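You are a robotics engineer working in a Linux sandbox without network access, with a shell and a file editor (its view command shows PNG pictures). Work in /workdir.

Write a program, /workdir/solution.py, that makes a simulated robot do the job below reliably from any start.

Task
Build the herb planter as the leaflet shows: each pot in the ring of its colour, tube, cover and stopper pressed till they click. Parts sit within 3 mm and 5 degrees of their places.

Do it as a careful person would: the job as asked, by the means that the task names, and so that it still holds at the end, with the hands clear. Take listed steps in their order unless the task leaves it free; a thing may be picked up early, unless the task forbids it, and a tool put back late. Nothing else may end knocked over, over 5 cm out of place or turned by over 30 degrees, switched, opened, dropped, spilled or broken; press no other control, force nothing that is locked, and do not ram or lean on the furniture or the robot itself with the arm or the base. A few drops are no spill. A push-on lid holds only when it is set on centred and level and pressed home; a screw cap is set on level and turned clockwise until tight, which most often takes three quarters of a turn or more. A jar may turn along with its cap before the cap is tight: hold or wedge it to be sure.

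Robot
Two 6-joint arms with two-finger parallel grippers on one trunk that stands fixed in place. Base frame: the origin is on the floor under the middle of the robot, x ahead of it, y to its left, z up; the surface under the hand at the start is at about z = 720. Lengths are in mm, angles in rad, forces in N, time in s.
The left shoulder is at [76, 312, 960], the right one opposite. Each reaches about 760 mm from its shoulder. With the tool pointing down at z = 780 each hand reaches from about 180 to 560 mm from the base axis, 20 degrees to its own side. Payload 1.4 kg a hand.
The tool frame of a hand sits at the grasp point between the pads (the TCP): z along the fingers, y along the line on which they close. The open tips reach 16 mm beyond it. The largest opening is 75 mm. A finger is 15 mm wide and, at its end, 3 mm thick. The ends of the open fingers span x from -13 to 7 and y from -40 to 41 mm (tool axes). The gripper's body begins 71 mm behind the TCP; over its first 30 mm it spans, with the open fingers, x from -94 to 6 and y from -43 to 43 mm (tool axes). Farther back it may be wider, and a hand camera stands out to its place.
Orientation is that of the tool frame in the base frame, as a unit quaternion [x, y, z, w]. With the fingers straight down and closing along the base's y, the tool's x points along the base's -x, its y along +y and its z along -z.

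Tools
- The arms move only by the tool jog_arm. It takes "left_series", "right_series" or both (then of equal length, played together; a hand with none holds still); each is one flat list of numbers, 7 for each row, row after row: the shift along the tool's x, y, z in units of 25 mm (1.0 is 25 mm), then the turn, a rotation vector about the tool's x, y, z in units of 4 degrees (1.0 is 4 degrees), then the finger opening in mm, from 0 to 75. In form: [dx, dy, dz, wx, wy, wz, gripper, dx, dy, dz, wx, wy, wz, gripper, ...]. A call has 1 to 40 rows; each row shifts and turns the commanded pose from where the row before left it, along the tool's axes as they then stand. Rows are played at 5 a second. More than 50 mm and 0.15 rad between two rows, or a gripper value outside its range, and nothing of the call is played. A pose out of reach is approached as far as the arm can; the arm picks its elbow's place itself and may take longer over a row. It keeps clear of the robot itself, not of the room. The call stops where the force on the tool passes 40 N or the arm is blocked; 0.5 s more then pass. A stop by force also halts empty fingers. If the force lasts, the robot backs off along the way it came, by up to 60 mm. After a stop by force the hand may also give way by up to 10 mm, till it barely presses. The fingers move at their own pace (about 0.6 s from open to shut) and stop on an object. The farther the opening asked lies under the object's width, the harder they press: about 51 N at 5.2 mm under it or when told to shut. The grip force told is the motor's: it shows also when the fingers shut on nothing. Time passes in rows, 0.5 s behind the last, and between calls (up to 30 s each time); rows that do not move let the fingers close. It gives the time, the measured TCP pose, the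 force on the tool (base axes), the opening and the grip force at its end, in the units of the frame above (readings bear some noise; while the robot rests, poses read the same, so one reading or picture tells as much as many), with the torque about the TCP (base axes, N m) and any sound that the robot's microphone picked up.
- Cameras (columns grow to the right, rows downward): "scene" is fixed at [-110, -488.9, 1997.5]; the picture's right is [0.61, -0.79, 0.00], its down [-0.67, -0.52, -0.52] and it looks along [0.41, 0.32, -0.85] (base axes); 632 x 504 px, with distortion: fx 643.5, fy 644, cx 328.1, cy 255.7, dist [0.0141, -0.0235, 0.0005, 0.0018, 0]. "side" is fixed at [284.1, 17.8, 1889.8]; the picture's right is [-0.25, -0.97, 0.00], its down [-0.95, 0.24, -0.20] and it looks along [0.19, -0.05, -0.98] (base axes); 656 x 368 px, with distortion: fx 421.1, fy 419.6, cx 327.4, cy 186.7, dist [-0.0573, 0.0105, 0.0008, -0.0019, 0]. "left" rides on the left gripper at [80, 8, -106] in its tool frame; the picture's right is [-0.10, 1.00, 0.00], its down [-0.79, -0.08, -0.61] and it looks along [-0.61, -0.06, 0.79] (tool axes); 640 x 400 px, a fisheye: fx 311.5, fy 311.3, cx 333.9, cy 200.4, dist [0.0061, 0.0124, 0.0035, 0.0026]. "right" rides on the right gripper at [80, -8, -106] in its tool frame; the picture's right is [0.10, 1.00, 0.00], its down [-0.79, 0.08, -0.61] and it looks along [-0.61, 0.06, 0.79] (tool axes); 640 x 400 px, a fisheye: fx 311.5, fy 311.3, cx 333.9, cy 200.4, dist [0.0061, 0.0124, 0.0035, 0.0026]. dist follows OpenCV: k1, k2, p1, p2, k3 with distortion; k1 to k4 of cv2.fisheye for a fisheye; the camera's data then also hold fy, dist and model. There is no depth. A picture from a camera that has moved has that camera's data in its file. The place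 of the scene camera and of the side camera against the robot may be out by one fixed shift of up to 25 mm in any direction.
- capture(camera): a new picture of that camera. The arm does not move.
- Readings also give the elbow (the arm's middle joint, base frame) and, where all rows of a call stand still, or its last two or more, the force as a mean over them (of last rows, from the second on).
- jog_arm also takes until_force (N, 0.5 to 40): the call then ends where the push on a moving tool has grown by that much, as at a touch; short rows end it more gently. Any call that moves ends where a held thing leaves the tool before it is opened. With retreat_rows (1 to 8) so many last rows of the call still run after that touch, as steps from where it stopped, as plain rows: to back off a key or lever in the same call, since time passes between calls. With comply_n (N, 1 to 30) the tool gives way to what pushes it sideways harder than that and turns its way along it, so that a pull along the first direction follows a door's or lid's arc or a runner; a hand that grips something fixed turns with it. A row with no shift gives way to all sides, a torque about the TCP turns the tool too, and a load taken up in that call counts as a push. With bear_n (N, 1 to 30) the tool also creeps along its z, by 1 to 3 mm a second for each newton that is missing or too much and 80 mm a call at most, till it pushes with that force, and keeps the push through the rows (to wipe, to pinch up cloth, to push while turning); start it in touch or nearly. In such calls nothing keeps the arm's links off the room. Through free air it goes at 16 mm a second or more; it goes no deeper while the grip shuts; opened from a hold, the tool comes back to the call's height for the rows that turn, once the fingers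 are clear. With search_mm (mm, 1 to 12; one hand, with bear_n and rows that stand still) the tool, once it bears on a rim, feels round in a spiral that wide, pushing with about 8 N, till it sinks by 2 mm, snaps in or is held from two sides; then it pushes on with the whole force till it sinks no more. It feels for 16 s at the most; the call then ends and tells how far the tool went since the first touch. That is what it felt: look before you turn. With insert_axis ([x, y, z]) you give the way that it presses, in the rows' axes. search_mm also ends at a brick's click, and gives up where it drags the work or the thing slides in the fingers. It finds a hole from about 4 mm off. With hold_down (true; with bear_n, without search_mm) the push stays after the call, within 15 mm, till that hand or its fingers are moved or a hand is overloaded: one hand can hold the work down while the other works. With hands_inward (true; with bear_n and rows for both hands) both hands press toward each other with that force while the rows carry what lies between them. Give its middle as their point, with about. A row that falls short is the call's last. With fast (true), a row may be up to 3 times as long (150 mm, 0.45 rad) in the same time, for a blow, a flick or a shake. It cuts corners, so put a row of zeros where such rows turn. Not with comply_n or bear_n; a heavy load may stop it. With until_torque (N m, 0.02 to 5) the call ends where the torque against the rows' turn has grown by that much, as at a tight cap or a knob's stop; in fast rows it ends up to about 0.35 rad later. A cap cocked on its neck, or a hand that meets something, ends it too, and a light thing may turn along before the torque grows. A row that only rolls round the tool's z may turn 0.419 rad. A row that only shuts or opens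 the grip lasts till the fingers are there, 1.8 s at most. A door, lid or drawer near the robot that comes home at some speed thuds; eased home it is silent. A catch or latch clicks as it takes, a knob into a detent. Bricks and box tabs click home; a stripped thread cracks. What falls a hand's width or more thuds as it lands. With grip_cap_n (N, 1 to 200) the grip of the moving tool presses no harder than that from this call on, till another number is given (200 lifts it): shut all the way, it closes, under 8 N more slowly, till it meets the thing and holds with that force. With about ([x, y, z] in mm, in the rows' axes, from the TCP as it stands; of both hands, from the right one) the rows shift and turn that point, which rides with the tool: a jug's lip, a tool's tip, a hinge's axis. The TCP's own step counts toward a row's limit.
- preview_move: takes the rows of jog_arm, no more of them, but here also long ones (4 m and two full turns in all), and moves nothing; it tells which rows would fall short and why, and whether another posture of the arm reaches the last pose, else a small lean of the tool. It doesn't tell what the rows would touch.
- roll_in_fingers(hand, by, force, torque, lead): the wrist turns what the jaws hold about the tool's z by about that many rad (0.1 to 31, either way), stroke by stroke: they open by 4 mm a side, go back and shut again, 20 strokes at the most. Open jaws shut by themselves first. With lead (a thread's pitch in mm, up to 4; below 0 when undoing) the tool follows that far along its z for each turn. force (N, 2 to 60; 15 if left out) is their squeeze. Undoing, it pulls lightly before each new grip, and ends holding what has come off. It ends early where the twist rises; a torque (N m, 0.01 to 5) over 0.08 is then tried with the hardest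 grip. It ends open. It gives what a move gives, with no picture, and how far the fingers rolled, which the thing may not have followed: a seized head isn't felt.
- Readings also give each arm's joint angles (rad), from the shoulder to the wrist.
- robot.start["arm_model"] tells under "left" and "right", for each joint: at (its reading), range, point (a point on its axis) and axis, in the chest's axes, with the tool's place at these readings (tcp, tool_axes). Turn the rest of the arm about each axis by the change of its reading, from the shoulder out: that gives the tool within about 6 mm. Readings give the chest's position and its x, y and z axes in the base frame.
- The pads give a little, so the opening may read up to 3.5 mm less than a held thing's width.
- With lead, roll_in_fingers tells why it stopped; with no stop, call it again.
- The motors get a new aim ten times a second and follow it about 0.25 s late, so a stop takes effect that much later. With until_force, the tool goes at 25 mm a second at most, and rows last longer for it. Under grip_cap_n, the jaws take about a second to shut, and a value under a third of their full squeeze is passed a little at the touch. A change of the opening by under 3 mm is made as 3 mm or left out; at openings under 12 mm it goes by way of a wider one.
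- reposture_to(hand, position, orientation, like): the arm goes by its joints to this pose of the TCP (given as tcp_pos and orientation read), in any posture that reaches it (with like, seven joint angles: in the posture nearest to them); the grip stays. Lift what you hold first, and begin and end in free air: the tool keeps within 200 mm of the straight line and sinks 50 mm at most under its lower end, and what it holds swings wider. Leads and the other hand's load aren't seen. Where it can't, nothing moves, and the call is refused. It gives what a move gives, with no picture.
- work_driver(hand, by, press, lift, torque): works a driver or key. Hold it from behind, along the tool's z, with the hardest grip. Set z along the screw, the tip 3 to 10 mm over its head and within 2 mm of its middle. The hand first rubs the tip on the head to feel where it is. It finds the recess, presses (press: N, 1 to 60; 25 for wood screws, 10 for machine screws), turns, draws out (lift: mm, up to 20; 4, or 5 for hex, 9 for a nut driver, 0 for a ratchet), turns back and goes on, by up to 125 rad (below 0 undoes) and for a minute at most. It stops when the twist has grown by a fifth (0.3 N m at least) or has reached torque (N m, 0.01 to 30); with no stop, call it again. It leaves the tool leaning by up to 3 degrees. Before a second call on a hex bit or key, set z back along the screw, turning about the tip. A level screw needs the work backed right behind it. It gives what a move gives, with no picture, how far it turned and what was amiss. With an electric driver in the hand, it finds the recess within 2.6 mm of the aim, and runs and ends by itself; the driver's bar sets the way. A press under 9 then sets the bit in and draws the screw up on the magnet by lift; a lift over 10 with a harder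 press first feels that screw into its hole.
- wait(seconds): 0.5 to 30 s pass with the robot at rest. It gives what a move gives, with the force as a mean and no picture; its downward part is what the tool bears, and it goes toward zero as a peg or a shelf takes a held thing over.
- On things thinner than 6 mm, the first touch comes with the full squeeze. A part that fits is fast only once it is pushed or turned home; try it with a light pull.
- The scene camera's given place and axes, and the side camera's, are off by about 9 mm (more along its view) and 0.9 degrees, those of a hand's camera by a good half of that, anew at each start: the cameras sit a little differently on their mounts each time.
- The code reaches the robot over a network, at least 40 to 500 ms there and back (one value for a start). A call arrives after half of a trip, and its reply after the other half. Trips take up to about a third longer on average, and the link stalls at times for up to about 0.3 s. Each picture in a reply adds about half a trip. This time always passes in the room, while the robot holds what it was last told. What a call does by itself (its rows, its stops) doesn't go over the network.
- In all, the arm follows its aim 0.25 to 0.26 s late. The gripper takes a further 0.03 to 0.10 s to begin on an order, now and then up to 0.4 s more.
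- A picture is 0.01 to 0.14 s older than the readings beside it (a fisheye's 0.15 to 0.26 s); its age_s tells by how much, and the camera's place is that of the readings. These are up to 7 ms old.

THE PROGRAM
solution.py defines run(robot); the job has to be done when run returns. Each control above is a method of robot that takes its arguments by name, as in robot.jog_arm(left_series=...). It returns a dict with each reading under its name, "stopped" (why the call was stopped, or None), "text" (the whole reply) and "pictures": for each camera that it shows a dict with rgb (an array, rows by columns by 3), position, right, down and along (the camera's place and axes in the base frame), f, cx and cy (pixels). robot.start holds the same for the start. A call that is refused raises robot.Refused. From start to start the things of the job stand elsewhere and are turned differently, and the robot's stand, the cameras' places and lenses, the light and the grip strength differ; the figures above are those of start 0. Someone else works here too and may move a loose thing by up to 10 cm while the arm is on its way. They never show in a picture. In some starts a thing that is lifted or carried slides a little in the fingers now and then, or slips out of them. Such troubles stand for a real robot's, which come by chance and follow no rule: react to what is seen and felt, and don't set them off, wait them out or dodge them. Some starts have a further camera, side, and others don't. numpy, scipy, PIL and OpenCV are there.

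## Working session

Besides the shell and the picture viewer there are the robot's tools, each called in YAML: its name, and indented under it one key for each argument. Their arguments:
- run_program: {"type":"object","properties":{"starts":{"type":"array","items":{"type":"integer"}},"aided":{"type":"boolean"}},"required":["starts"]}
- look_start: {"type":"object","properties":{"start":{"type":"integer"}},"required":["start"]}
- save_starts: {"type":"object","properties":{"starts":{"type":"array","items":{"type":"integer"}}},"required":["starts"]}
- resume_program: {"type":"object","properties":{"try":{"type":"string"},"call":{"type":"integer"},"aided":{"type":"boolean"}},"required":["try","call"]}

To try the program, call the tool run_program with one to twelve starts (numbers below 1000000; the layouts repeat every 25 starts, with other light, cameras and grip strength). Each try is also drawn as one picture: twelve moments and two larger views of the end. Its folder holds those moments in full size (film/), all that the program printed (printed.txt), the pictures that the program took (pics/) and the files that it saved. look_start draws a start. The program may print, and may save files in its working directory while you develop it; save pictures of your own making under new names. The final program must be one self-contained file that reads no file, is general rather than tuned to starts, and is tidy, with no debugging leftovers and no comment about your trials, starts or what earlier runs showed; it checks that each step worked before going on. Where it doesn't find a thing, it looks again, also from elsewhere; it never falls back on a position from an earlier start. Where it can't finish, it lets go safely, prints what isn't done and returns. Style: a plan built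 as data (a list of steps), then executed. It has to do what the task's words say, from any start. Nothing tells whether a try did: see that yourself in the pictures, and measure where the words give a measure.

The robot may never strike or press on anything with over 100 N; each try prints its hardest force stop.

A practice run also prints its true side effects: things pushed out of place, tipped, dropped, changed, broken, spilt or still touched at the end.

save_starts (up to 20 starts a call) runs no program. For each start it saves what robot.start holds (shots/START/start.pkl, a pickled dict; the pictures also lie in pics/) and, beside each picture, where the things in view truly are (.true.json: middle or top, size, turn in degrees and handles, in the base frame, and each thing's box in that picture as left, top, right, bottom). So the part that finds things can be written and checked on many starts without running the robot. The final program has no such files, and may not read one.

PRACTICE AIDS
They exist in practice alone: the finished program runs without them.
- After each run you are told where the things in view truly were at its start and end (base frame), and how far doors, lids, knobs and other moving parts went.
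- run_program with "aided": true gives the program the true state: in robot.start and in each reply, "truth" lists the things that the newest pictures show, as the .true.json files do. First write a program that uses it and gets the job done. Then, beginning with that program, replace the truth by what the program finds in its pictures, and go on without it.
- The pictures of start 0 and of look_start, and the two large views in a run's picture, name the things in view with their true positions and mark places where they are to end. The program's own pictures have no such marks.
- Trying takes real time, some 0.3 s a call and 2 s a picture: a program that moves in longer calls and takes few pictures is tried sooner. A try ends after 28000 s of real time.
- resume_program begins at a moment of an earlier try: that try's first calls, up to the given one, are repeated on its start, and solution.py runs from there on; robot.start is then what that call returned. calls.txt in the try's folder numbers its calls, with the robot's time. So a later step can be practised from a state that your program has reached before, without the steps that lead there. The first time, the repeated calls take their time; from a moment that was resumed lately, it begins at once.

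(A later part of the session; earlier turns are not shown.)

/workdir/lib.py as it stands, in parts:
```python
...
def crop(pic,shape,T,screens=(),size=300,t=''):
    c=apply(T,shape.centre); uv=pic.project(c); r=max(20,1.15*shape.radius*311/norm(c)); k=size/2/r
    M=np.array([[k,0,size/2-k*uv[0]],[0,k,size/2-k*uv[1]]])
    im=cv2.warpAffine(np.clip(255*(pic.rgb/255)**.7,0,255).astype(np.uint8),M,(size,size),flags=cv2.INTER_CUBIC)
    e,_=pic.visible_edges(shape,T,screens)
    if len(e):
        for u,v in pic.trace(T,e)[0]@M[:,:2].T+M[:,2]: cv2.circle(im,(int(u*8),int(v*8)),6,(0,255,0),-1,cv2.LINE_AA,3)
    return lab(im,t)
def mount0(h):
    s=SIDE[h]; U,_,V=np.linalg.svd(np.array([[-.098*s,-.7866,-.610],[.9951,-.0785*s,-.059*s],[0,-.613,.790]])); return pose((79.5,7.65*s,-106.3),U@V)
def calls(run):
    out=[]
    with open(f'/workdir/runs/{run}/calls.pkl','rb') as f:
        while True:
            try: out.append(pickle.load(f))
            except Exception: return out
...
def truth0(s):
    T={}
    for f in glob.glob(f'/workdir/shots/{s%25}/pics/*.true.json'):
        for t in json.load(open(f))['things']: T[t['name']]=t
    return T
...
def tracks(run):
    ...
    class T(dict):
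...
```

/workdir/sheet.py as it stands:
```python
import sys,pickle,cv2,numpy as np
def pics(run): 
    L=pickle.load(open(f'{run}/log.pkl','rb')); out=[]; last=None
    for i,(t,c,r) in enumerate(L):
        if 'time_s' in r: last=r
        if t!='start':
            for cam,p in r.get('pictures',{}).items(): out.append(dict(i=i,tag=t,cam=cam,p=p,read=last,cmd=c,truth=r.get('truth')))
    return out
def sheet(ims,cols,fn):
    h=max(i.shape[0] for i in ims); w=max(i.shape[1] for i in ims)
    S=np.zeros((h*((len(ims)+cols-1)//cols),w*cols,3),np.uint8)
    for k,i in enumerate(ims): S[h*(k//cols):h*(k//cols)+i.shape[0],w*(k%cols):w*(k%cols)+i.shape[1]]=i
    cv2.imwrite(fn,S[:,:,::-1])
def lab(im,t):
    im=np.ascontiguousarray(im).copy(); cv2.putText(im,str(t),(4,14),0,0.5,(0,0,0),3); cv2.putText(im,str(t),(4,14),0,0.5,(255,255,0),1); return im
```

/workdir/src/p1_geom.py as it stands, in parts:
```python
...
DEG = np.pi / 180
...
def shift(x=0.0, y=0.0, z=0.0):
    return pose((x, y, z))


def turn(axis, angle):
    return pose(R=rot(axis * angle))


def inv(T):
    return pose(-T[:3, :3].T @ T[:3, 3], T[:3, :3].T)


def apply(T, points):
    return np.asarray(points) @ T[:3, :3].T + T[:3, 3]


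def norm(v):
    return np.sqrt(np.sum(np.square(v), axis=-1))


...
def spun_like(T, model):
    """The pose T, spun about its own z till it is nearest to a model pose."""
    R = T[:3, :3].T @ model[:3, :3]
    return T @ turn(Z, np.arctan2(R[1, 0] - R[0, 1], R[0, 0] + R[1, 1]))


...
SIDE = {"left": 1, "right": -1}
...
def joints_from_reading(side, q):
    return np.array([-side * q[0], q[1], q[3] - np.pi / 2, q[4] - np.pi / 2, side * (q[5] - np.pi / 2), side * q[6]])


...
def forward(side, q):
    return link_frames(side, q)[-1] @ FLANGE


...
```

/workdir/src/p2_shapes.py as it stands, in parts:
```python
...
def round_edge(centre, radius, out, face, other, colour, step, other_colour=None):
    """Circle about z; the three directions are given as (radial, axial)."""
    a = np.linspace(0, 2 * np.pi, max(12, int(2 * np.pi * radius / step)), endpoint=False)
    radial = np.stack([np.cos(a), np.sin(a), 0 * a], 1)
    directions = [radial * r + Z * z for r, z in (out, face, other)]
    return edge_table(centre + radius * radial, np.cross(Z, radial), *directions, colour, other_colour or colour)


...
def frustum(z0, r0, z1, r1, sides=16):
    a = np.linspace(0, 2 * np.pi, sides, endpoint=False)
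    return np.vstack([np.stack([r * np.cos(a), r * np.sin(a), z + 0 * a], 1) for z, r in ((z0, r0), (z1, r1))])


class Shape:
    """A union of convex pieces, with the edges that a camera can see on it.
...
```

View /workdir/v/a.jpg

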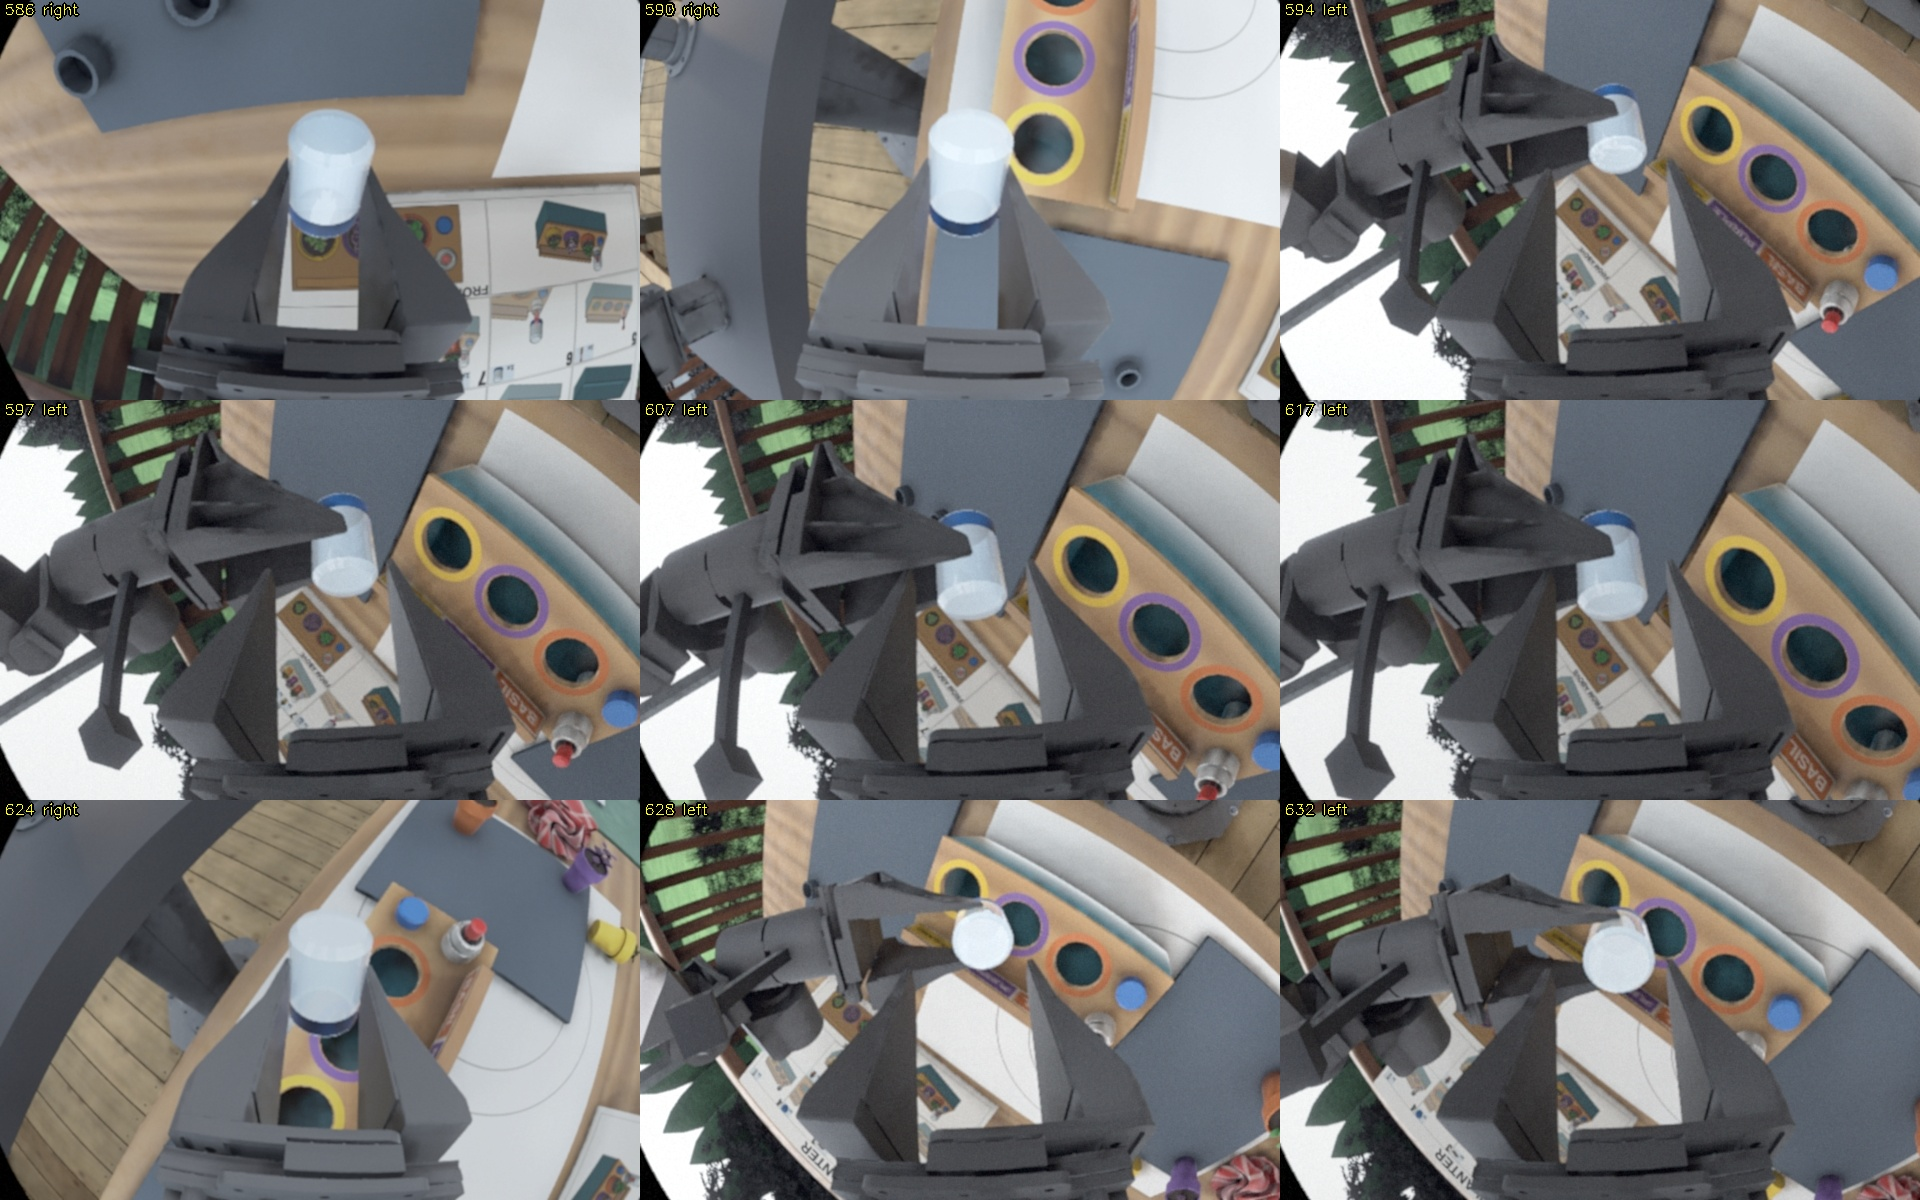

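```bash
cd /workdir && cat > t7.py <<'E'
from lib import *
import sys
S=[]
for run in ['025_start2','025_start3','025_start8','025_start10','025_start11','025_start13','025_start23']:
    C=calls(run); T=truth0(int(run.split('start')[1])); yaw=T['planter parts board']['yaw']*DEG; k=0
    for t in tracks(run):
        if t['name']=='float' and t['parent'] is None and t['q'] and t['q']>.75 and t['n']>44 and norm(t['T'][:3,3])<260:
            r=next(C[i][2] for i in range(t['n'],0,-1) if 'time_s' in C[i][2]); h=t['arm']
            cam=forward(SIDE[h],joints_from_reading(SIDE[h],r[h+'_joint angles']))@mount0(h)
            W=spun_like(t['T'],inv(cam)@turn(Z,yaw))@shift(z=-10)
            S.append((t.pic,W,t['scr']+[(t['shape'],t['T'],1.)],run[-2:]+':%d'%t['n'])); k+=1
    print(run,k)
pickle.dump([(p.__dict__,W,[(s.pieces,T,m) for s,T,m in scr],n) for p,W,scr,n in S[::max(1,len(S)//24)]],open('cups.pkl','wb'))
def cups(x2=83,y2=0,r1=13,i1=9.5,r2=19,i2=14,h=28):
    e=[]
    for c,ro,ri in (((0,0,h),r1,i1),((x2,y2,h),r2,i2)):
        e+=[round_edge(c,ro,(1,0),(0,1),(0,1),'slate',3),round_edge(c,ri,(-1,0),(0,1),(0,1),'slate',3)]
    return Shape([apply(shift(*c),frustum(10,r,h,r)) for c,r in (((0,0),r1),((x2,y2),r2))],e)
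sh=cups()
sheet([crop(p,sh,W,scr,size=400,t=n) for p,W,scr,n in S[::max(1,len(S)//10)][:10]],5,'v/a.jpg')
E
python t7.py
```

```text
025_start2 9
025_start3 10
025_start8 9
025_start10 5
025_start11 14
025_start13 5
025_start23 8
```

View /workdir/v/a.jpg

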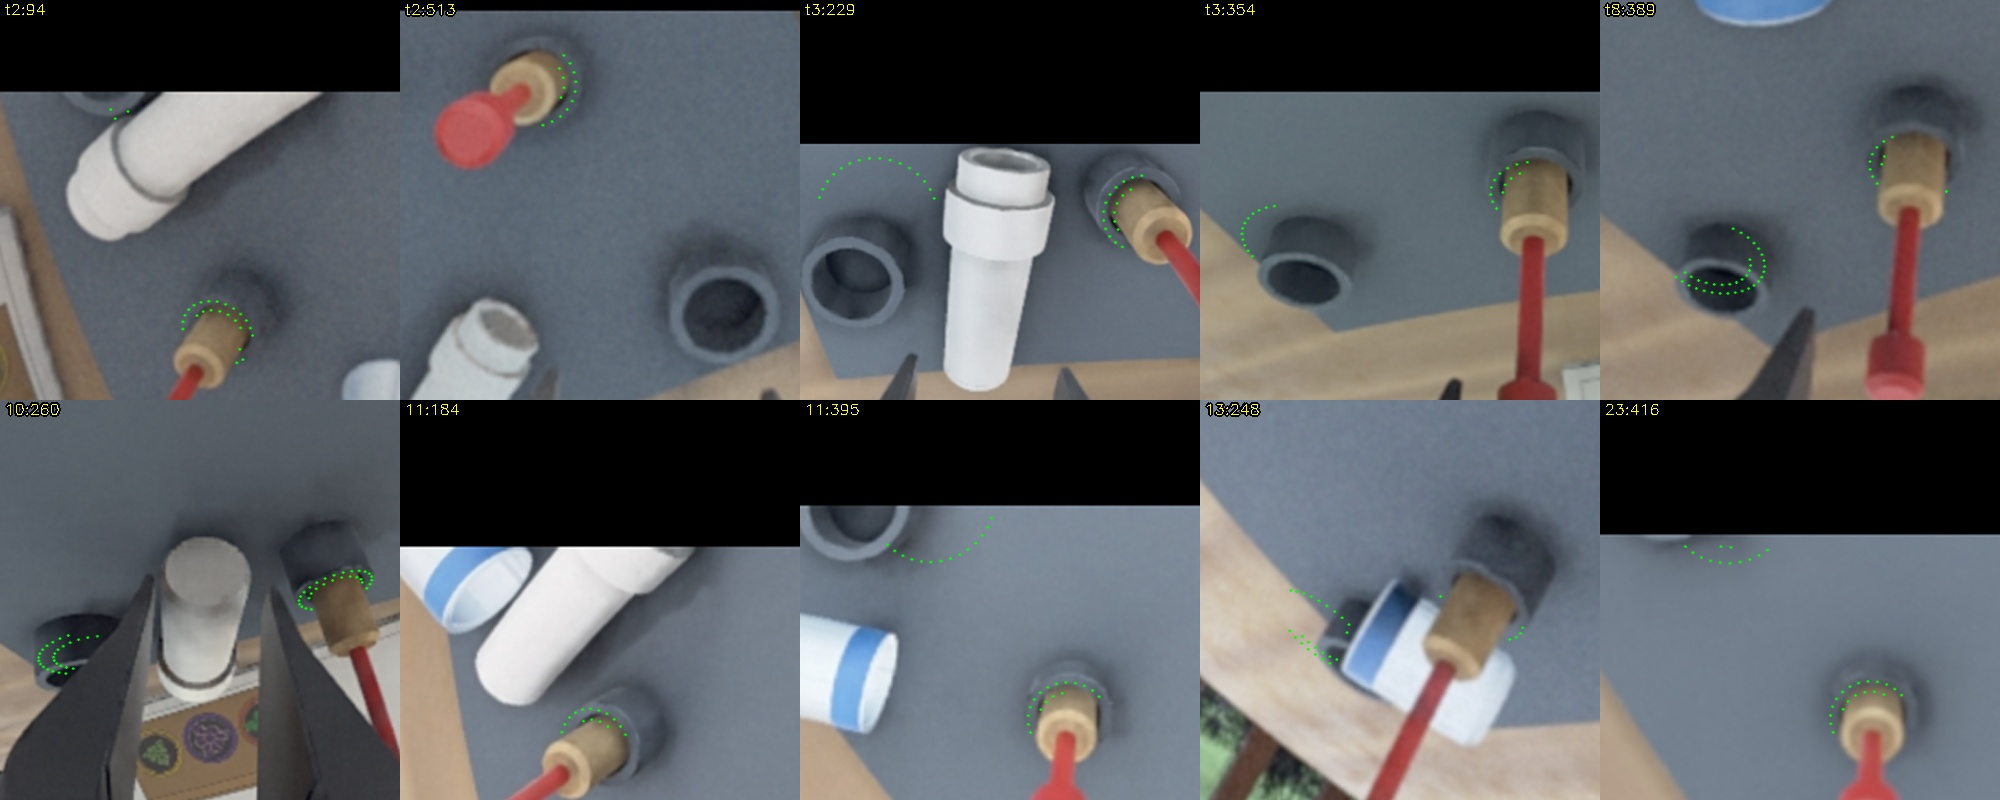

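```bash
cd /workdir; ls; wc -l src/*; cat build.py ed.py rec.py t_job.py
```

```text
__pycache__
ba1.py
ba2.py
ba3.py
ba4.py
ba5.py
build.py
cal.pkl
col.py
cq.py
cups.pkl
d1.py
d2.py
dbg1.py
det.py
dev.py
ed.py
fing.pkl
fing.py
fl.py
gv.py
k0.py
k1.py
kin.py
lf.py
lib.py
maps.py
pf.py
pics
plan_all.py
prof.py
pv.py
rec.py
rg.sh
rs.py
runs
sh.py
sheet.py
shots
sm.py
sn.py
sn2.py
solution.py
src
src_022
src_v1
st.py
start0
t1.py
t2.py
t3.py
t4.py
t5.py
t6.py
t7.py
t_job.py
t_press.py
t_probe.py
t_s1.py
t_s2.py
t_show.py
t_survey.py
tab.py
th.py
tr.sh
tv.py
v
vis.py
   174 src/p1_geom.py
   271 src/p2_shapes.py
   180 src/p3_vision.py
   351 src/p4_scene.py
   159 src/p5_arm.py
   237 src/p6_plan.py
   288 src/p7_hands.py
   514 src/p8_job.py
    43 src/p9_run.py
  2217 total
import sys,glob
s=''.join(open(f).read() for f in sorted(glob.glob('/workdir/src/p*.py')))
for extra in sys.argv[1:]: s+='\n'+open('/workdir/'+extra).read()
open('/workdir/solution.py','w').write(s.rstrip('\n')+'\n')
def sub(f,a,b):
    f='/workdir/src/'+[n for n in __import__('os').listdir('/workdir/src') if n.startswith(f)][0]
    s=open(f).read(); assert s.count(a)==1,(f,s.count(a),a); open(f,'w').write(s.replace(a,b))
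def between(f,a,b,new):
    f='/workdir/src/'+[n for n in __import__('os').listdir('/workdir/src') if n.startswith(f)][0]
    s=open(f).read(); i=s.index(a); j=s.index(b,i+1) if b else len(s); open(f,'w').write(s[:i]+new+s[j:])
import pickle as _pk, traceback as _tb
np.set_printoptions(precision=2,suppress=True,linewidth=200)
class Rec:
    def __init__(s,r):
        s._r=r; s.start=r.start; s.Refused=r.Refused; s._f=open('calls.pkl','wb'); _pk.dump(('start',{},r.start),s._f); s._f.flush(); s.n=0; s.truth={t['name']:t for t in r.start.get('truth',[])}
    def __getattr__(s,k):
        def f(**a):
            s.n+=1
            r=getattr(s._r,k)(**a); _pk.dump((k,a,r),s._f); s._f.flush()
            s.truth.update({t['name']:t for t in r.get('truth') or []})
            return r
        return f
_tf=None
def trace(*w):
    global _tf
    if _tf is None: _tf=open('trace.txt','w',buffering=1)
    print('[%d]'%(Rec.me.n if hasattr(Rec,'me') else 0),*w,file=_tf)
_i=Rec.__init__
def _init(s,r): _i(s,r); Rec.me=s
Rec.__init__=_init
_pi=Picture.__init__
def _pinit(s,d,arm): _pi(s,d,arm); s.n=Rec.me.n
Picture.__init__=_pinit
_tk=Scene.track; _kf=None
def _track(sc,pic,body):
    global _kf
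    if _kf is None: _kf=open('tracks.pkl','wb')
    sc.follow(pic.arm,pic.joints); ex,H=sc.relative(pic.arm.camera,body); S=H@sc.P@H.T+spread(.5,.3,pose(body.shape.centre))+body.freedom(1)
    names={id(PALM):'PALM',id(CAMERA_MOUNT):'CAMERA_MOUNT',id(FINGERS[1]):'F1',id(FINGERS[-1]):'F-1',id(FOREARM):'FOREARM',id(WRIST):'WRIST',**{id(b.shape):b.name for b in sc.bodies.values()}}
    scr=[(names.get(id(s)),T,m) for s,T,m in sc.screens(pic,body)]
    q=_tk(sc,pic,body)
    if pic.n==Rec.me.n: _pk.dump(dict(n=pic.n,name=body.name,ex=ex,S=S,scr=scr,q=q,T=sc.relative(pic.arm.camera,body)[0],parent=getattr(body.parent,'name',None),arm=pic.arm.name),_kf); _kf.flush()
    return q
Scene.track=_track
_TRUE={'planter':'teal planter','deck':'planter deck','orange pot':'basil pot','purple pot':'purple basil pot','yellow pot':'oregano pot','float':'level float','tube':'gauge tube','cover':'gauge cover','stopper':'filler stopper'}
_tr=trace
def trace(*w):
    if w[0]=='released' and Rec.me.truth:
        w+=tuple(' T:%s %s y%d t%d'%(n,t['centre'],t['yaw'],t['tilt']) for n in (w[1],PARTS[w[1]].host) for t in [Rec.me.truth.get(_TRUE[n])] if t)
    _tr(*w)
_run=run
def run(robot):
    import time
    t=time.time()
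    try: _run(Rec(robot))
    finally: trace('real time',round(time.time()-t),'cpu',round(time.process_time()))
```

```bash
cd /workdir; cat src/p1* src/p2*
```

```text
"""Build the herb planter of the leaflet with two soft arms and their hand cameras.

Lengths are in mm and angles in rad, unless a name says degrees.  A pose is a 4x4 matrix, a twist is
(shift, rotation vector).  PLAN at the end of the file lists the steps; run() executes them.
"""
import itertools
from collections import namedtuple
from functools import cached_property

import cv2
import numpy as np
from scipy.spatial import ConvexHull
from scipy.spatial.transform import Rotation

# ----------------------------------------------------------------------------------------------- geometry

DEG = np.pi / 180
X, Y, Z = np.eye(3)
DOWN = np.diag([-1.0, 1.0, -1.0, 1.0])
TABLE = 720.0


def trace(*words):
    pass


def rot(v):
    return cv2.Rodrigues(np.asarray(v, float).reshape(3))[0]


def pose(p=(0, 0, 0), R=None):
    T = np.eye(4)
    T[:3, 3] = p
    if R is not None:
        T[:3, :3] = R
    return T


def shift(x=0.0, y=0.0, z=0.0):
    return pose((x, y, z))


def turn(axis, angle):
    return pose(R=rot(axis * angle))


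def inv(T):
    return pose(-T[:3, :3].T @ T[:3, 3], T[:3, :3].T)


def apply(T, points):
    return np.asarray(points) @ T[:3, :3].T + T[:3, 3]


def norm(v):
    return np.sqrt(np.sum(np.square(v), axis=-1))


def unit(v):
    return np.asarray(v) / (norm(v)[..., None] + 1e-12)


def twist(x):
    return pose(x[:3], rot(x[3:]))


def untwist(T):
    return np.r_[T[:3, 3], Rotation.from_matrix(T[:3, :3]).as_rotvec()]


def adjoint(T):
    """Matrix that takes a twist given in the frame T into the frame that T is given in."""
    A = np.zeros((6, 6))
    A[:3, :3] = A[3:, 3:] = T[:3, :3]
    A[:3, 3:] = np.cross(T[:3, 3], T[:3, :3].T).T
    return A


def spread(mm, degrees, frame=None):
    """Covariance of a twist, from standard deviations along and about the axes of a frame."""
    C = np.diag(np.r_[np.ones(3) * mm, np.ones(3) * degrees * DEG] ** 2)
    return C if frame is None else adjoint(frame) @ C @ adjoint(frame).T


def angle_between(a, b):
    return float(np.arccos(np.clip(unit(a) @ unit(b), -1, 1)))


def wrap(angle):
    return (angle + np.pi) % (2 * np.pi) - np.pi


def yaw_of(T):
    return float(np.arctan2(T[1, 0], T[0, 0]))


def levelled(T, height):
    return pose((*T[:2, 3], height), rot(Z * yaw_of(T)))


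def spun_like(T, model):
    """The pose T, spun about its own z till it is nearest to a model pose."""
    R = T[:3, :3].T @ model[:3, :3]
    return T @ turn(Z, np.arctan2(R[1, 0] - R[0, 1], R[0, 0] + R[1, 1]))


def ramp(x, low, high):
    return np.clip((x - low) / (high - low), 0, 1)


def tool_pose(point, heading, lean):
    """Tool at a point, its fingers leaning from straight down toward a heading."""
    return pose(point) @ turn(Z, heading) @ turn(Y, -lean) @ DOWN


# --------------------------------------------------------------------------------------------- kinematics

SIDE = {"left": 1, "right": -1}
LINKS = (((60, 300, 960), Z), ((20, 0, 0), Y), ((0, 0, 264), Y), ((245, 0, 60), Y), ((0, 0, -74), X), ((0, 0, 0), Z))
FLANGE = shift(-44, 0, -166.3) @ DOWN
JOINT_LOW = np.array([-2.0, -1.535, 0.035 - np.pi / 2, -1.535 - np.pi / 2, -1.535, -2.059])
JOINT_HIGH = np.array([2.0, 2.059, 3.054 - np.pi / 2, 1.535 - np.pi / 2, 1.535, 2.059])


def joints_from_reading(side, q):
    return np.array([-side * q[0], q[1], q[3] - np.pi / 2, q[4] - np.pi / 2, side * (q[5] - np.pi / 2), side * q[6]])


def reading_from_joints(side, q):
    return [-side * q[0], q[1], 0.0, q[2] + np.pi / 2, q[3] + np.pi / 2, side * q[4] + np.pi / 2, side * q[5]]


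def link_frames(side, q):
    T, frames = np.eye(4), []
    for ((x, y, z), axis), angle in zip(LINKS, q):
        T = T @ pose((x, y * side, z), rot(axis * angle))
        frames.append(T)
    return frames


def forward(side, q):
    return link_frames(side, q)[-1] @ FLANGE


def joint_twists(side, q):
    """Base-frame twist of each joint, one to a column."""
    frames = link_frames(side, q)
    axes = np.array([T[:3, :3] @ axis for T, (_, axis) in zip(frames, LINKS)])
    return np.vstack([np.cross([T[:3, 3] for T in frames], axes).T, axes.T])


def inverse(side, T):
    """Joint angles for a tool pose or a stack of them; NaN where the arm is too short."""
    R = T[..., :3, :3]
    wrist = T[..., :3, 3] - 166.3 * R[..., 2] - 44 * R[..., 0] - [60, 300 * side, 960]
    base = np.arctan2(wrist[..., 1], wrist[..., 0])
    c, s = np.cos(base)[..., None], np.sin(base)[..., None]
    radial, across = c * R[..., 0, :] + s * R[..., 1, :], c * R[..., 1, :] - s * R[..., 0, :]
    pitch = np.arctan2(-radial[..., 2], -R[..., 2, 2])
    r = norm(wrist[..., :2]) - 20 + 74 * np.sin(pitch)
    z = wrist[..., 2] + 74 * np.cos(pitch)
    upper, lower, span = 264, np.hypot(245, 60), np.hypot(r, z)
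    span = np.where((span > 120) & (span < upper + lower - 1), span, np.nan)
    shoulder = np.arctan2(r, z) - np.arccos((upper**2 + span**2 - lower**2) / (2 * upper * span))
    elbow = np.pi - np.arccos((upper**2 + lower**2 - span**2) / (2 * upper * lower)) - np.arctan2(245, 60)
    return np.stack([base, shoulder, elbow, pitch - shoulder - elbow, np.arcsin(np.clip(across[..., 2], -1, 1)),
                     np.arctan2(-across[..., 0], across[..., 1])], -1)


def joint_margin(q):
    """Angle left to the nearest joint limit; negative for a pose out of reach."""
    return np.nan_to_num(np.minimum(q - JOINT_LOW, JOINT_HIGH - q).min(-1), nan=-1.0)


# ------------------------------------------------------------------------------------------------- shapes

# Hue, its half width (degrees), saturation range and brightness range (relative to the gripper's grey).
COLOURS = {
    "teal": (164, 24, 0.07, 9, 0.1, 99), "blue": (137, 16, 0.33, 9, 0.3, 99), "purple": (70, 34, 0.18, 9, 0.2, 99),
    "orange": (-32, 18, 0.42, 9, 0.2, 99), "yellow": (-80, 18, 0.45, 9, 0.2, 99), "wood": (-53, 28, 0.12, 1.1, 0.3, 99),
    "red": (3, 20, 0.40, 9, 0.2, 99), "slate": (125, 80, 0.04, 0.42, 0.2, 2.2), "white": (0, 360, -1, 0.26, 1.7, 99),
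    "grey": (0, 360, -1, 0.40, 0.1, 1.9),
}
COLOUR_INDEX = {name: i for i, name in enumerate(COLOURS)}
COLOUR_TABLE = np.array(list(COLOURS.values()), np.float32)
SHADED_TABLE = COLOUR_TABLE * np.array([1, 1.3, 0.6, 1.2, 0.4, 1], np.float32)

# Columns of an edge table: point, tangent, direction away from the coloured side, normals of the two faces
# that meet there (the same one twice for a mark on a face), colour indices of these faces.
POINT, TANGENT, OUT, FACE, OTHER, COLOUR, OTHER_COLOUR = (*(slice(i, i + 3) for i in range(0, 15, 3)), 15, 16)


def edge_table(points, tangent, out, face, other, *colours):
    table = np.empty((len(points), 17))
    for column, value in zip((POINT, TANGENT, OUT, FACE, OTHER), (points, tangent, out, face, other)):
        table[:, column] = value
    table[:, COLOUR:] = [COLOUR_INDEX[colour] for colour in colours]
    return table


def along(a, b, step):
    a, b = np.asarray(a, float), np.asarray(b, float)
    n = max(1, int(norm(b - a) / step))
    return a + (np.arange(n)[:, None] + 0.5) / n * (b - a)


def straight_edge(a, b, face, other, colour, step, out=None):
    out = unit(np.add(face, other)) if out is None else out
    return edge_table(along(a, b, step), unit(np.subtract(b, a)), out, face, other, colour)


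def round_edge(centre, radius, out, face, other, colour, step, other_colour=None):
    """Circle about z; the three directions are given as (radial, axial)."""
    a = np.linspace(0, 2 * np.pi, max(12, int(2 * np.pi * radius / step)), endpoint=False)
    radial = np.stack([np.cos(a), np.sin(a), 0 * a], 1)
    directions = [radial * r + Z * z for r, z in (out, face, other)]
    return edge_table(centre + radius * radial, np.cross(Z, radial), *directions, colour, other_colour or colour)


def box(*ranges):
    return np.array(list(itertools.product(*ranges)), float)


def box_edges(xs, ys, zs, colour, step):
    corners = box(xs, ys, zs)
    edges = []
    for a, b in itertools.combinations(corners, 2):
        if np.count_nonzero(a != b) == 1:
            faces = np.diag(np.sign(a - corners.mean(0)))[a == b]
            edges.append(straight_edge(a, b, *faces, colour, step))
    return edges


def frustum(z0, r0, z1, r1, sides=16):
    a = np.linspace(0, 2 * np.pi, sides, endpoint=False)
    return np.vstack([np.stack([r * np.cos(a), r * np.sin(a), z + 0 * a], 1) for z, r in ((z0, r0), (z1, r1))])


class Shape:
    """A union of convex pieces, with the edges that a camera can see on it.

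    The key (colour, point, radius) is a patch by which to spot it.  Each rest (pose, yaws) is a way in which it
    can stand or lie on the plane z = 0, with the turns about the vertical that look different.  A stubby shape has
    much the same outline either way up, so its shading counts too.
    """

    stubby = False

    def __init__(self, pieces, edges=(), key=None, rests=()):
        self.key, self.rests = key, rests
        self.edges = np.vstack(edges) if len(edges) else np.empty((0, 17))
        self.pieces = pieces
        self.corners = np.vstack(pieces)
        self.centre = (self.corners.min(0) + self.corners.max(0)) / 2
        self.radius = norm(self.corners - self.centre).max()
        planes = [np.unique(ConvexHull(piece).equations.round(5), axis=0) for piece in pieces]
        self.planes = np.array([np.resize(p, (max(map(len, planes)), 4)) for p in planes])

    def surface(self, step):
        """Points on the surface, about a step apart."""
        points = [self.corners]
        for piece in self.pieces:
            for a, b, c in piece[ConvexHull(piece).simplices]:
                n = int(max(norm(b - a), norm(c - a), norm(c - b)) / step * 1.5) + 1
                points.append([a + (b - a) * i / n + (c - a) * j / n for i in range(n + 1) for j in range(n + 1 - i)])
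        points = np.vstack(points)
        return points[np.unique(np.round(points / step), axis=0, return_index=True)[1]]

    @cached_property
    def points(self):
        return self.surface(max(6, self.radius / 9))

    def distance(self, points):
        heights = points @ self.planes[..., :3].reshape(-1, 3).T + self.planes[..., 3].ravel()
        return heights.reshape(*points.shape[:-1], *self.planes.shape[:2]).max(-1).min(-1)

    def crossings(self, eye, points, grow=0.0):
        """Fractions of the way from the eye to each point at which the ray passes each face inward and enters each piece."""
        normals = self.planes[..., :3]
        rate = ((points - eye) @ normals.reshape(-1, 3).T).reshape(len(points), *normals.shape[:2]) + 1e-9
        t = (grow - normals @ eye - self.planes[..., 3]) / rate
        faces = np.where(rate < 0, t, 0)
        enter, leave = faces.max(-1), np.where(rate > 0, t, np.inf).min(-1)
        return faces, np.where(enter < leave, enter, np.inf)

    def first_hit(self, eye, points, grow=0.0):
        return self.crossings(eye, points, grow)[1].min(-1)

    def normals_seen(self, eye, points):
        faces, pieces = self.crossings(eye, points)
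        piece = pieces.argmin(-1)
        return self.planes[piece, faces[np.arange(len(points)), piece].argmax(-1), :3] * np.isfinite(pieces).any(-1)[:, None]

    def outline(self, eye):
        view = unit(eye - self.edges[:, POINT])
        a, b = (np.sum(view * self.edges[:, column], 1) for column in (FACE, OTHER))
        shown = np.where(a == b, a > 0.17, a * b < 0)
        edges = self.edges[shown]
        edges[:, COLOUR] = np.where(a[shown] > 0, edges[:, COLOUR], edges[:, OTHER_COLOUR])
        return edges

    def unhidden_outline(self, eye):
        edges = self.outline(eye)
        hit = self.first_hit(eye, edges[:, POINT] + edges[:, OUT])
        mark = np.all(edges[:, FACE] == edges[:, OTHER], 1)
        return edges[np.where(mark, hit > 0.97, np.isinf(hit))]


class Lathe(Shape):
    """A round part: a profile of (height, radius, colour of the stretch above) about z."""

    def __init__(self, profile, key, extra_pieces=(), extra_edges=(), step=2.0, stands_on_top=False):
        self.height = profile[-1][0]
        self.stubby = self.height < 2 * max(r for _, r, _ in profile)
        ring = np.array([(0, 0)] + [(r, z) for z, r, _ in profile] + [(0, self.height)], float)
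        normals = unit(np.diff(ring, axis=0)[:, ::-1] * [1, -1])
        pieces, edges, walls = list(extra_pieces), list(extra_edges), []
        for i, (z, r, tint) in enumerate(profile):
            below, above = normals[i], normals[i + 1]
            bend = below[0] * above[1] - below[1] * above[0]
            if bend > 0.1:
                edges.append(round_edge(Z * z, r, unit(below + above), below, above, profile[max(0, i - 1)][2], step, tint))
            if i + 1 < len(profile) and profile[i + 1][0] > z:
                z1, r1, _ = profile[i + 1]
                pieces.append(frustum(z, r, z1, r1))
                if z1 - z > 2.5:
                    walls += [(*p, *above, COLOUR_INDEX[tint]) for p in along((r, z), (r1, z1), step)]
        self.walls = np.array(walls * 2)
        self.sides = np.repeat([1, -1], len(walls))
        rests = [(np.eye(4), [0.0])] + [(shift(z=self.height) @ turn(Y, np.pi), [0.0])] * stands_on_top
        hull = ConvexHull(ring)
        for ends, (nr, nz, offset) in zip(hull.simplices, hull.equations):
            if nr > 0.5 and np.ptp(ring[ends, 1]) > 0.4 * self.height:
                rests.append((shift(z=-offset) @ turn(Y, np.arctan2(nr, -nz)), np.arange(0, 360, 10) * DEG))
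        super().__init__(pieces, edges, key, rests)

    def outline(self, eye):
        r, z, nr, nz, colour = self.walls.T
        cosine = (r - nz * (eye[2] - z) / nr) / (norm(eye[:2]) + 1e-6)
        a = np.arctan2(eye[1], eye[0]) + self.sides * np.arccos(np.clip(cosine, -1, 1))
        c, s = np.cos(a), np.sin(a)
        n = np.stack([nr * c, nr * s, nz], 1)
        walls = np.column_stack([r * c, r * s, z, -nz * c, -nz * s, nr, n, n, -n, colour, colour])
        return np.vstack([super().outline(eye), walls[np.abs(cosine) < 0.98]])


DECK_THICKNESS, DECK_LIP = 16.0, 8.0
PLANTER_HEIGHT = 70.0
RINGS = {"orange": (-48, -16), "purple": (19, -16), "yellow": (86, -16)}
TUBE_HOLE, STOPPER_HOLE = (-100, 22), (-100, -28)


def deck_shape():
    edges = []
    for colour, (x, y) in RINGS.items():
        edges.append(round_edge((x, y, 0), 31, (1, 0), (0, 1), (0, 1), colour, 5))
        edges.append(round_edge((x, y, 0), 23.5, (-1, 0), (0, 1), (0, 1), colour, 5))
    for (x, y), radius in ((TUBE_HOLE, 13.3), (STOPPER_HOLE, 10.3)):
        edges.append(round_edge((x, y, 0), radius, (-1, 0), (0, 1), (0, 1), "wood", 3))
    corners = np.array([(-125, -58, 0), (125, -58, 0), (125, 58, 0), (-125, 58, 0)], float)
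    for a, b in zip(corners, np.roll(corners, -1, 0)):
        out = np.cross(unit(b - a), Z)
        edges.append(straight_edge(a, b, Z, out, "wood", 7))
    plate, rail = box((-125, 125), (-58, 58), (DECK_LIP - DECK_THICKNESS, 0)), box((-78, 120), (40, 54), (0, 26.5))
    lip = box((-118, 118), (-51, 51), (-DECK_THICKNESS, 0))
    return Shape([plate, rail, lip], edges, ("purple", (*RINGS["purple"], 0), 31),
                 [(shift(z=DECK_THICKNESS), np.arange(0, 360, 4) * DEG)])


def planter_shape():
    xs, ys, zs = (-125, 125), (-58, 58), (0, PLANTER_HEIGHT)
    walls = [box(xs, (s * 52, s * 58), zs) for s in (1, -1)] + [box((s * 119, s * 125), ys, zs) for s in (1, -1)]
    return Shape(walls + [box(xs, ys, (0, 3))], box_edges(xs, ys, zs, "teal", 6), ("teal", (0, 0, 50), 50),
                 [(np.eye(4), np.arange(-178, 2, 4) * DEG)])


def board_shape():
    size = (-135, 135), (-160, 160), (0, 10)
    return Shape([box(*size)], box_edges(*size, "slate", 10), ("slate", (0, 0, 10), 130),
                 [(np.eye(4), np.arange(-132, -45, 3) * DEG)])


def pot_shape(colour):
    profile = [(0, 19, colour), (42, 23, colour), (42, 27, colour), (60.3, 27, colour)]
    plant = [frustum(60, 12, 76, 22, 8), frustum(76, 22, 94, 16, 8)]
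    soil = round_edge(Z * 60.3, 23.9, (-1, 0), (0, 1), (0, 1), colour, 4)
    return Lathe(profile, (colour, (0, 0, 30), 22), plant, [soil], step=3)


def tube_shape():
    profile = [(0, 11), (2.2, 13), (60, 13), (60, 16), (75, 16), (75, 13), (85, 13), (86, 12)]
    return Lathe([(z, r, "white") for z, r in profile], ("white", (0, 0, 43), 13))


def cover_shape():
    profile = [(0, 16.6, "white"), (0.4, 17, "blue"), (10.5, 17, "white"), (45, 17, "white"), (49, 14, "white")]
    band = round_edge(Z * 10.5, 17, (0, 1), (1, 0), (1, 0), "blue", 2)
    return Lathe(profile, ("blue", (0, 0, 6), 16), extra_edges=[band], stands_on_top=True)


def stopper_shape():
    profile = [(0, 8.7), (1.3, 10), (9.3, 10), (9.3, 13.5), (21, 13.5), (23, 11)]
    return Lathe([(z, r, "blue") for z, r in profile], ("blue", (0, 0, 14), 11), stands_on_top=True)


def float_shape():
    cork = [(0, 7.7, "wood"), (0.8, 8.5, "wood"), (35.3, 8.5, "wood"), (38, 6, "wood")]
    profile = cork + [(38, 3, "red"), (84, 3, "red"), (84, 7, "red"), (96.5, 7, "red"), (98, 5.5, "red")]
    return Lathe(profile, ("red", (0, 0, 91), 7))


def cups_shape():
    """The two low holders that stand on the parts board, in its frame."""
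    return Shape([apply(shift(x, 80), frustum(10, radius, 28, radius)) for x, radius in ((0, 13), (93, 19))])


def finger_pieces(side):
    """One finger, with the middle of its pad at the origin and its back toward side * y."""
    levels = [(16, -6, 5.2, 0, 2.7), (-13.5, -31, 7.3, 0.7, 6.4), (-43, -56, 8, 2.3, 18), (-57, -68, 8, 3, 18)]
    slabs = [box((x0, x1), (side * y0, side * y1), (z,)) for z, x0, x1, y0, y1 in levels]
    return [np.vstack(pair) for pair in zip(slabs, slabs[1:])]


def open_fingers_shape(opening):
    """The edges that a hand camera sees of its own open fingers."""
    outer = [(5.24, 2.74, 16.13), (7.24, 6.33, -13.49), (8.13, 17.83, -43.2)]
    inner = [(4.77, 0.11, 15.96), (-5.75, 0.07, 15.96), (-18.34, 0.0, 1.28), (-42.29, 1.39, -27.0)]
    edges = []
    for side in (1, -1):
        for line, out, step in ((outer, Y * side, 2.5), (inner, -Y * side, 2.5), ([inner[0], outer[0]], Z, 0.7)):
            line = (np.array(line) + Y * opening / 2) * [1, side, 1]
            edges += [straight_edge(a, b, X, -X, "grey", step, out)[1:-1] for a, b in zip(line, line[1:])]
    shape = Shape([box((-1, 1), (-1, 1), (-1, 1))], edges)
    shape.unhidden_outline = lambda eye: shape.edges
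    return shape


FINGERS = {side: Shape(finger_pieces(side)) for side in (1, -1)}
PALM = Shape([box((-10, 9), (-43, 43), (-72, -50)), box((-94, -60), (-43, 43), (-72, -45)),
              box((-94, 8), (-43, 43), (-82, -60)), apply(shift(-44), frustum(-200, 33, -80, 33, 8))])
CAMERA_MOUNT = Shape([box((64, 104), (-24, 24), (-136, -92)), box((-20, 80), (-20, 20), (-140, -112))])

FOREARM = Shape([np.vstack([box((-35, 35), (-38, 38), (-35, 35)), box((215, 275), (-35, 35), (30, 90))])])
WRIST = Shape([box((-35, 35), (-38, 38), (-105, 30))])
```

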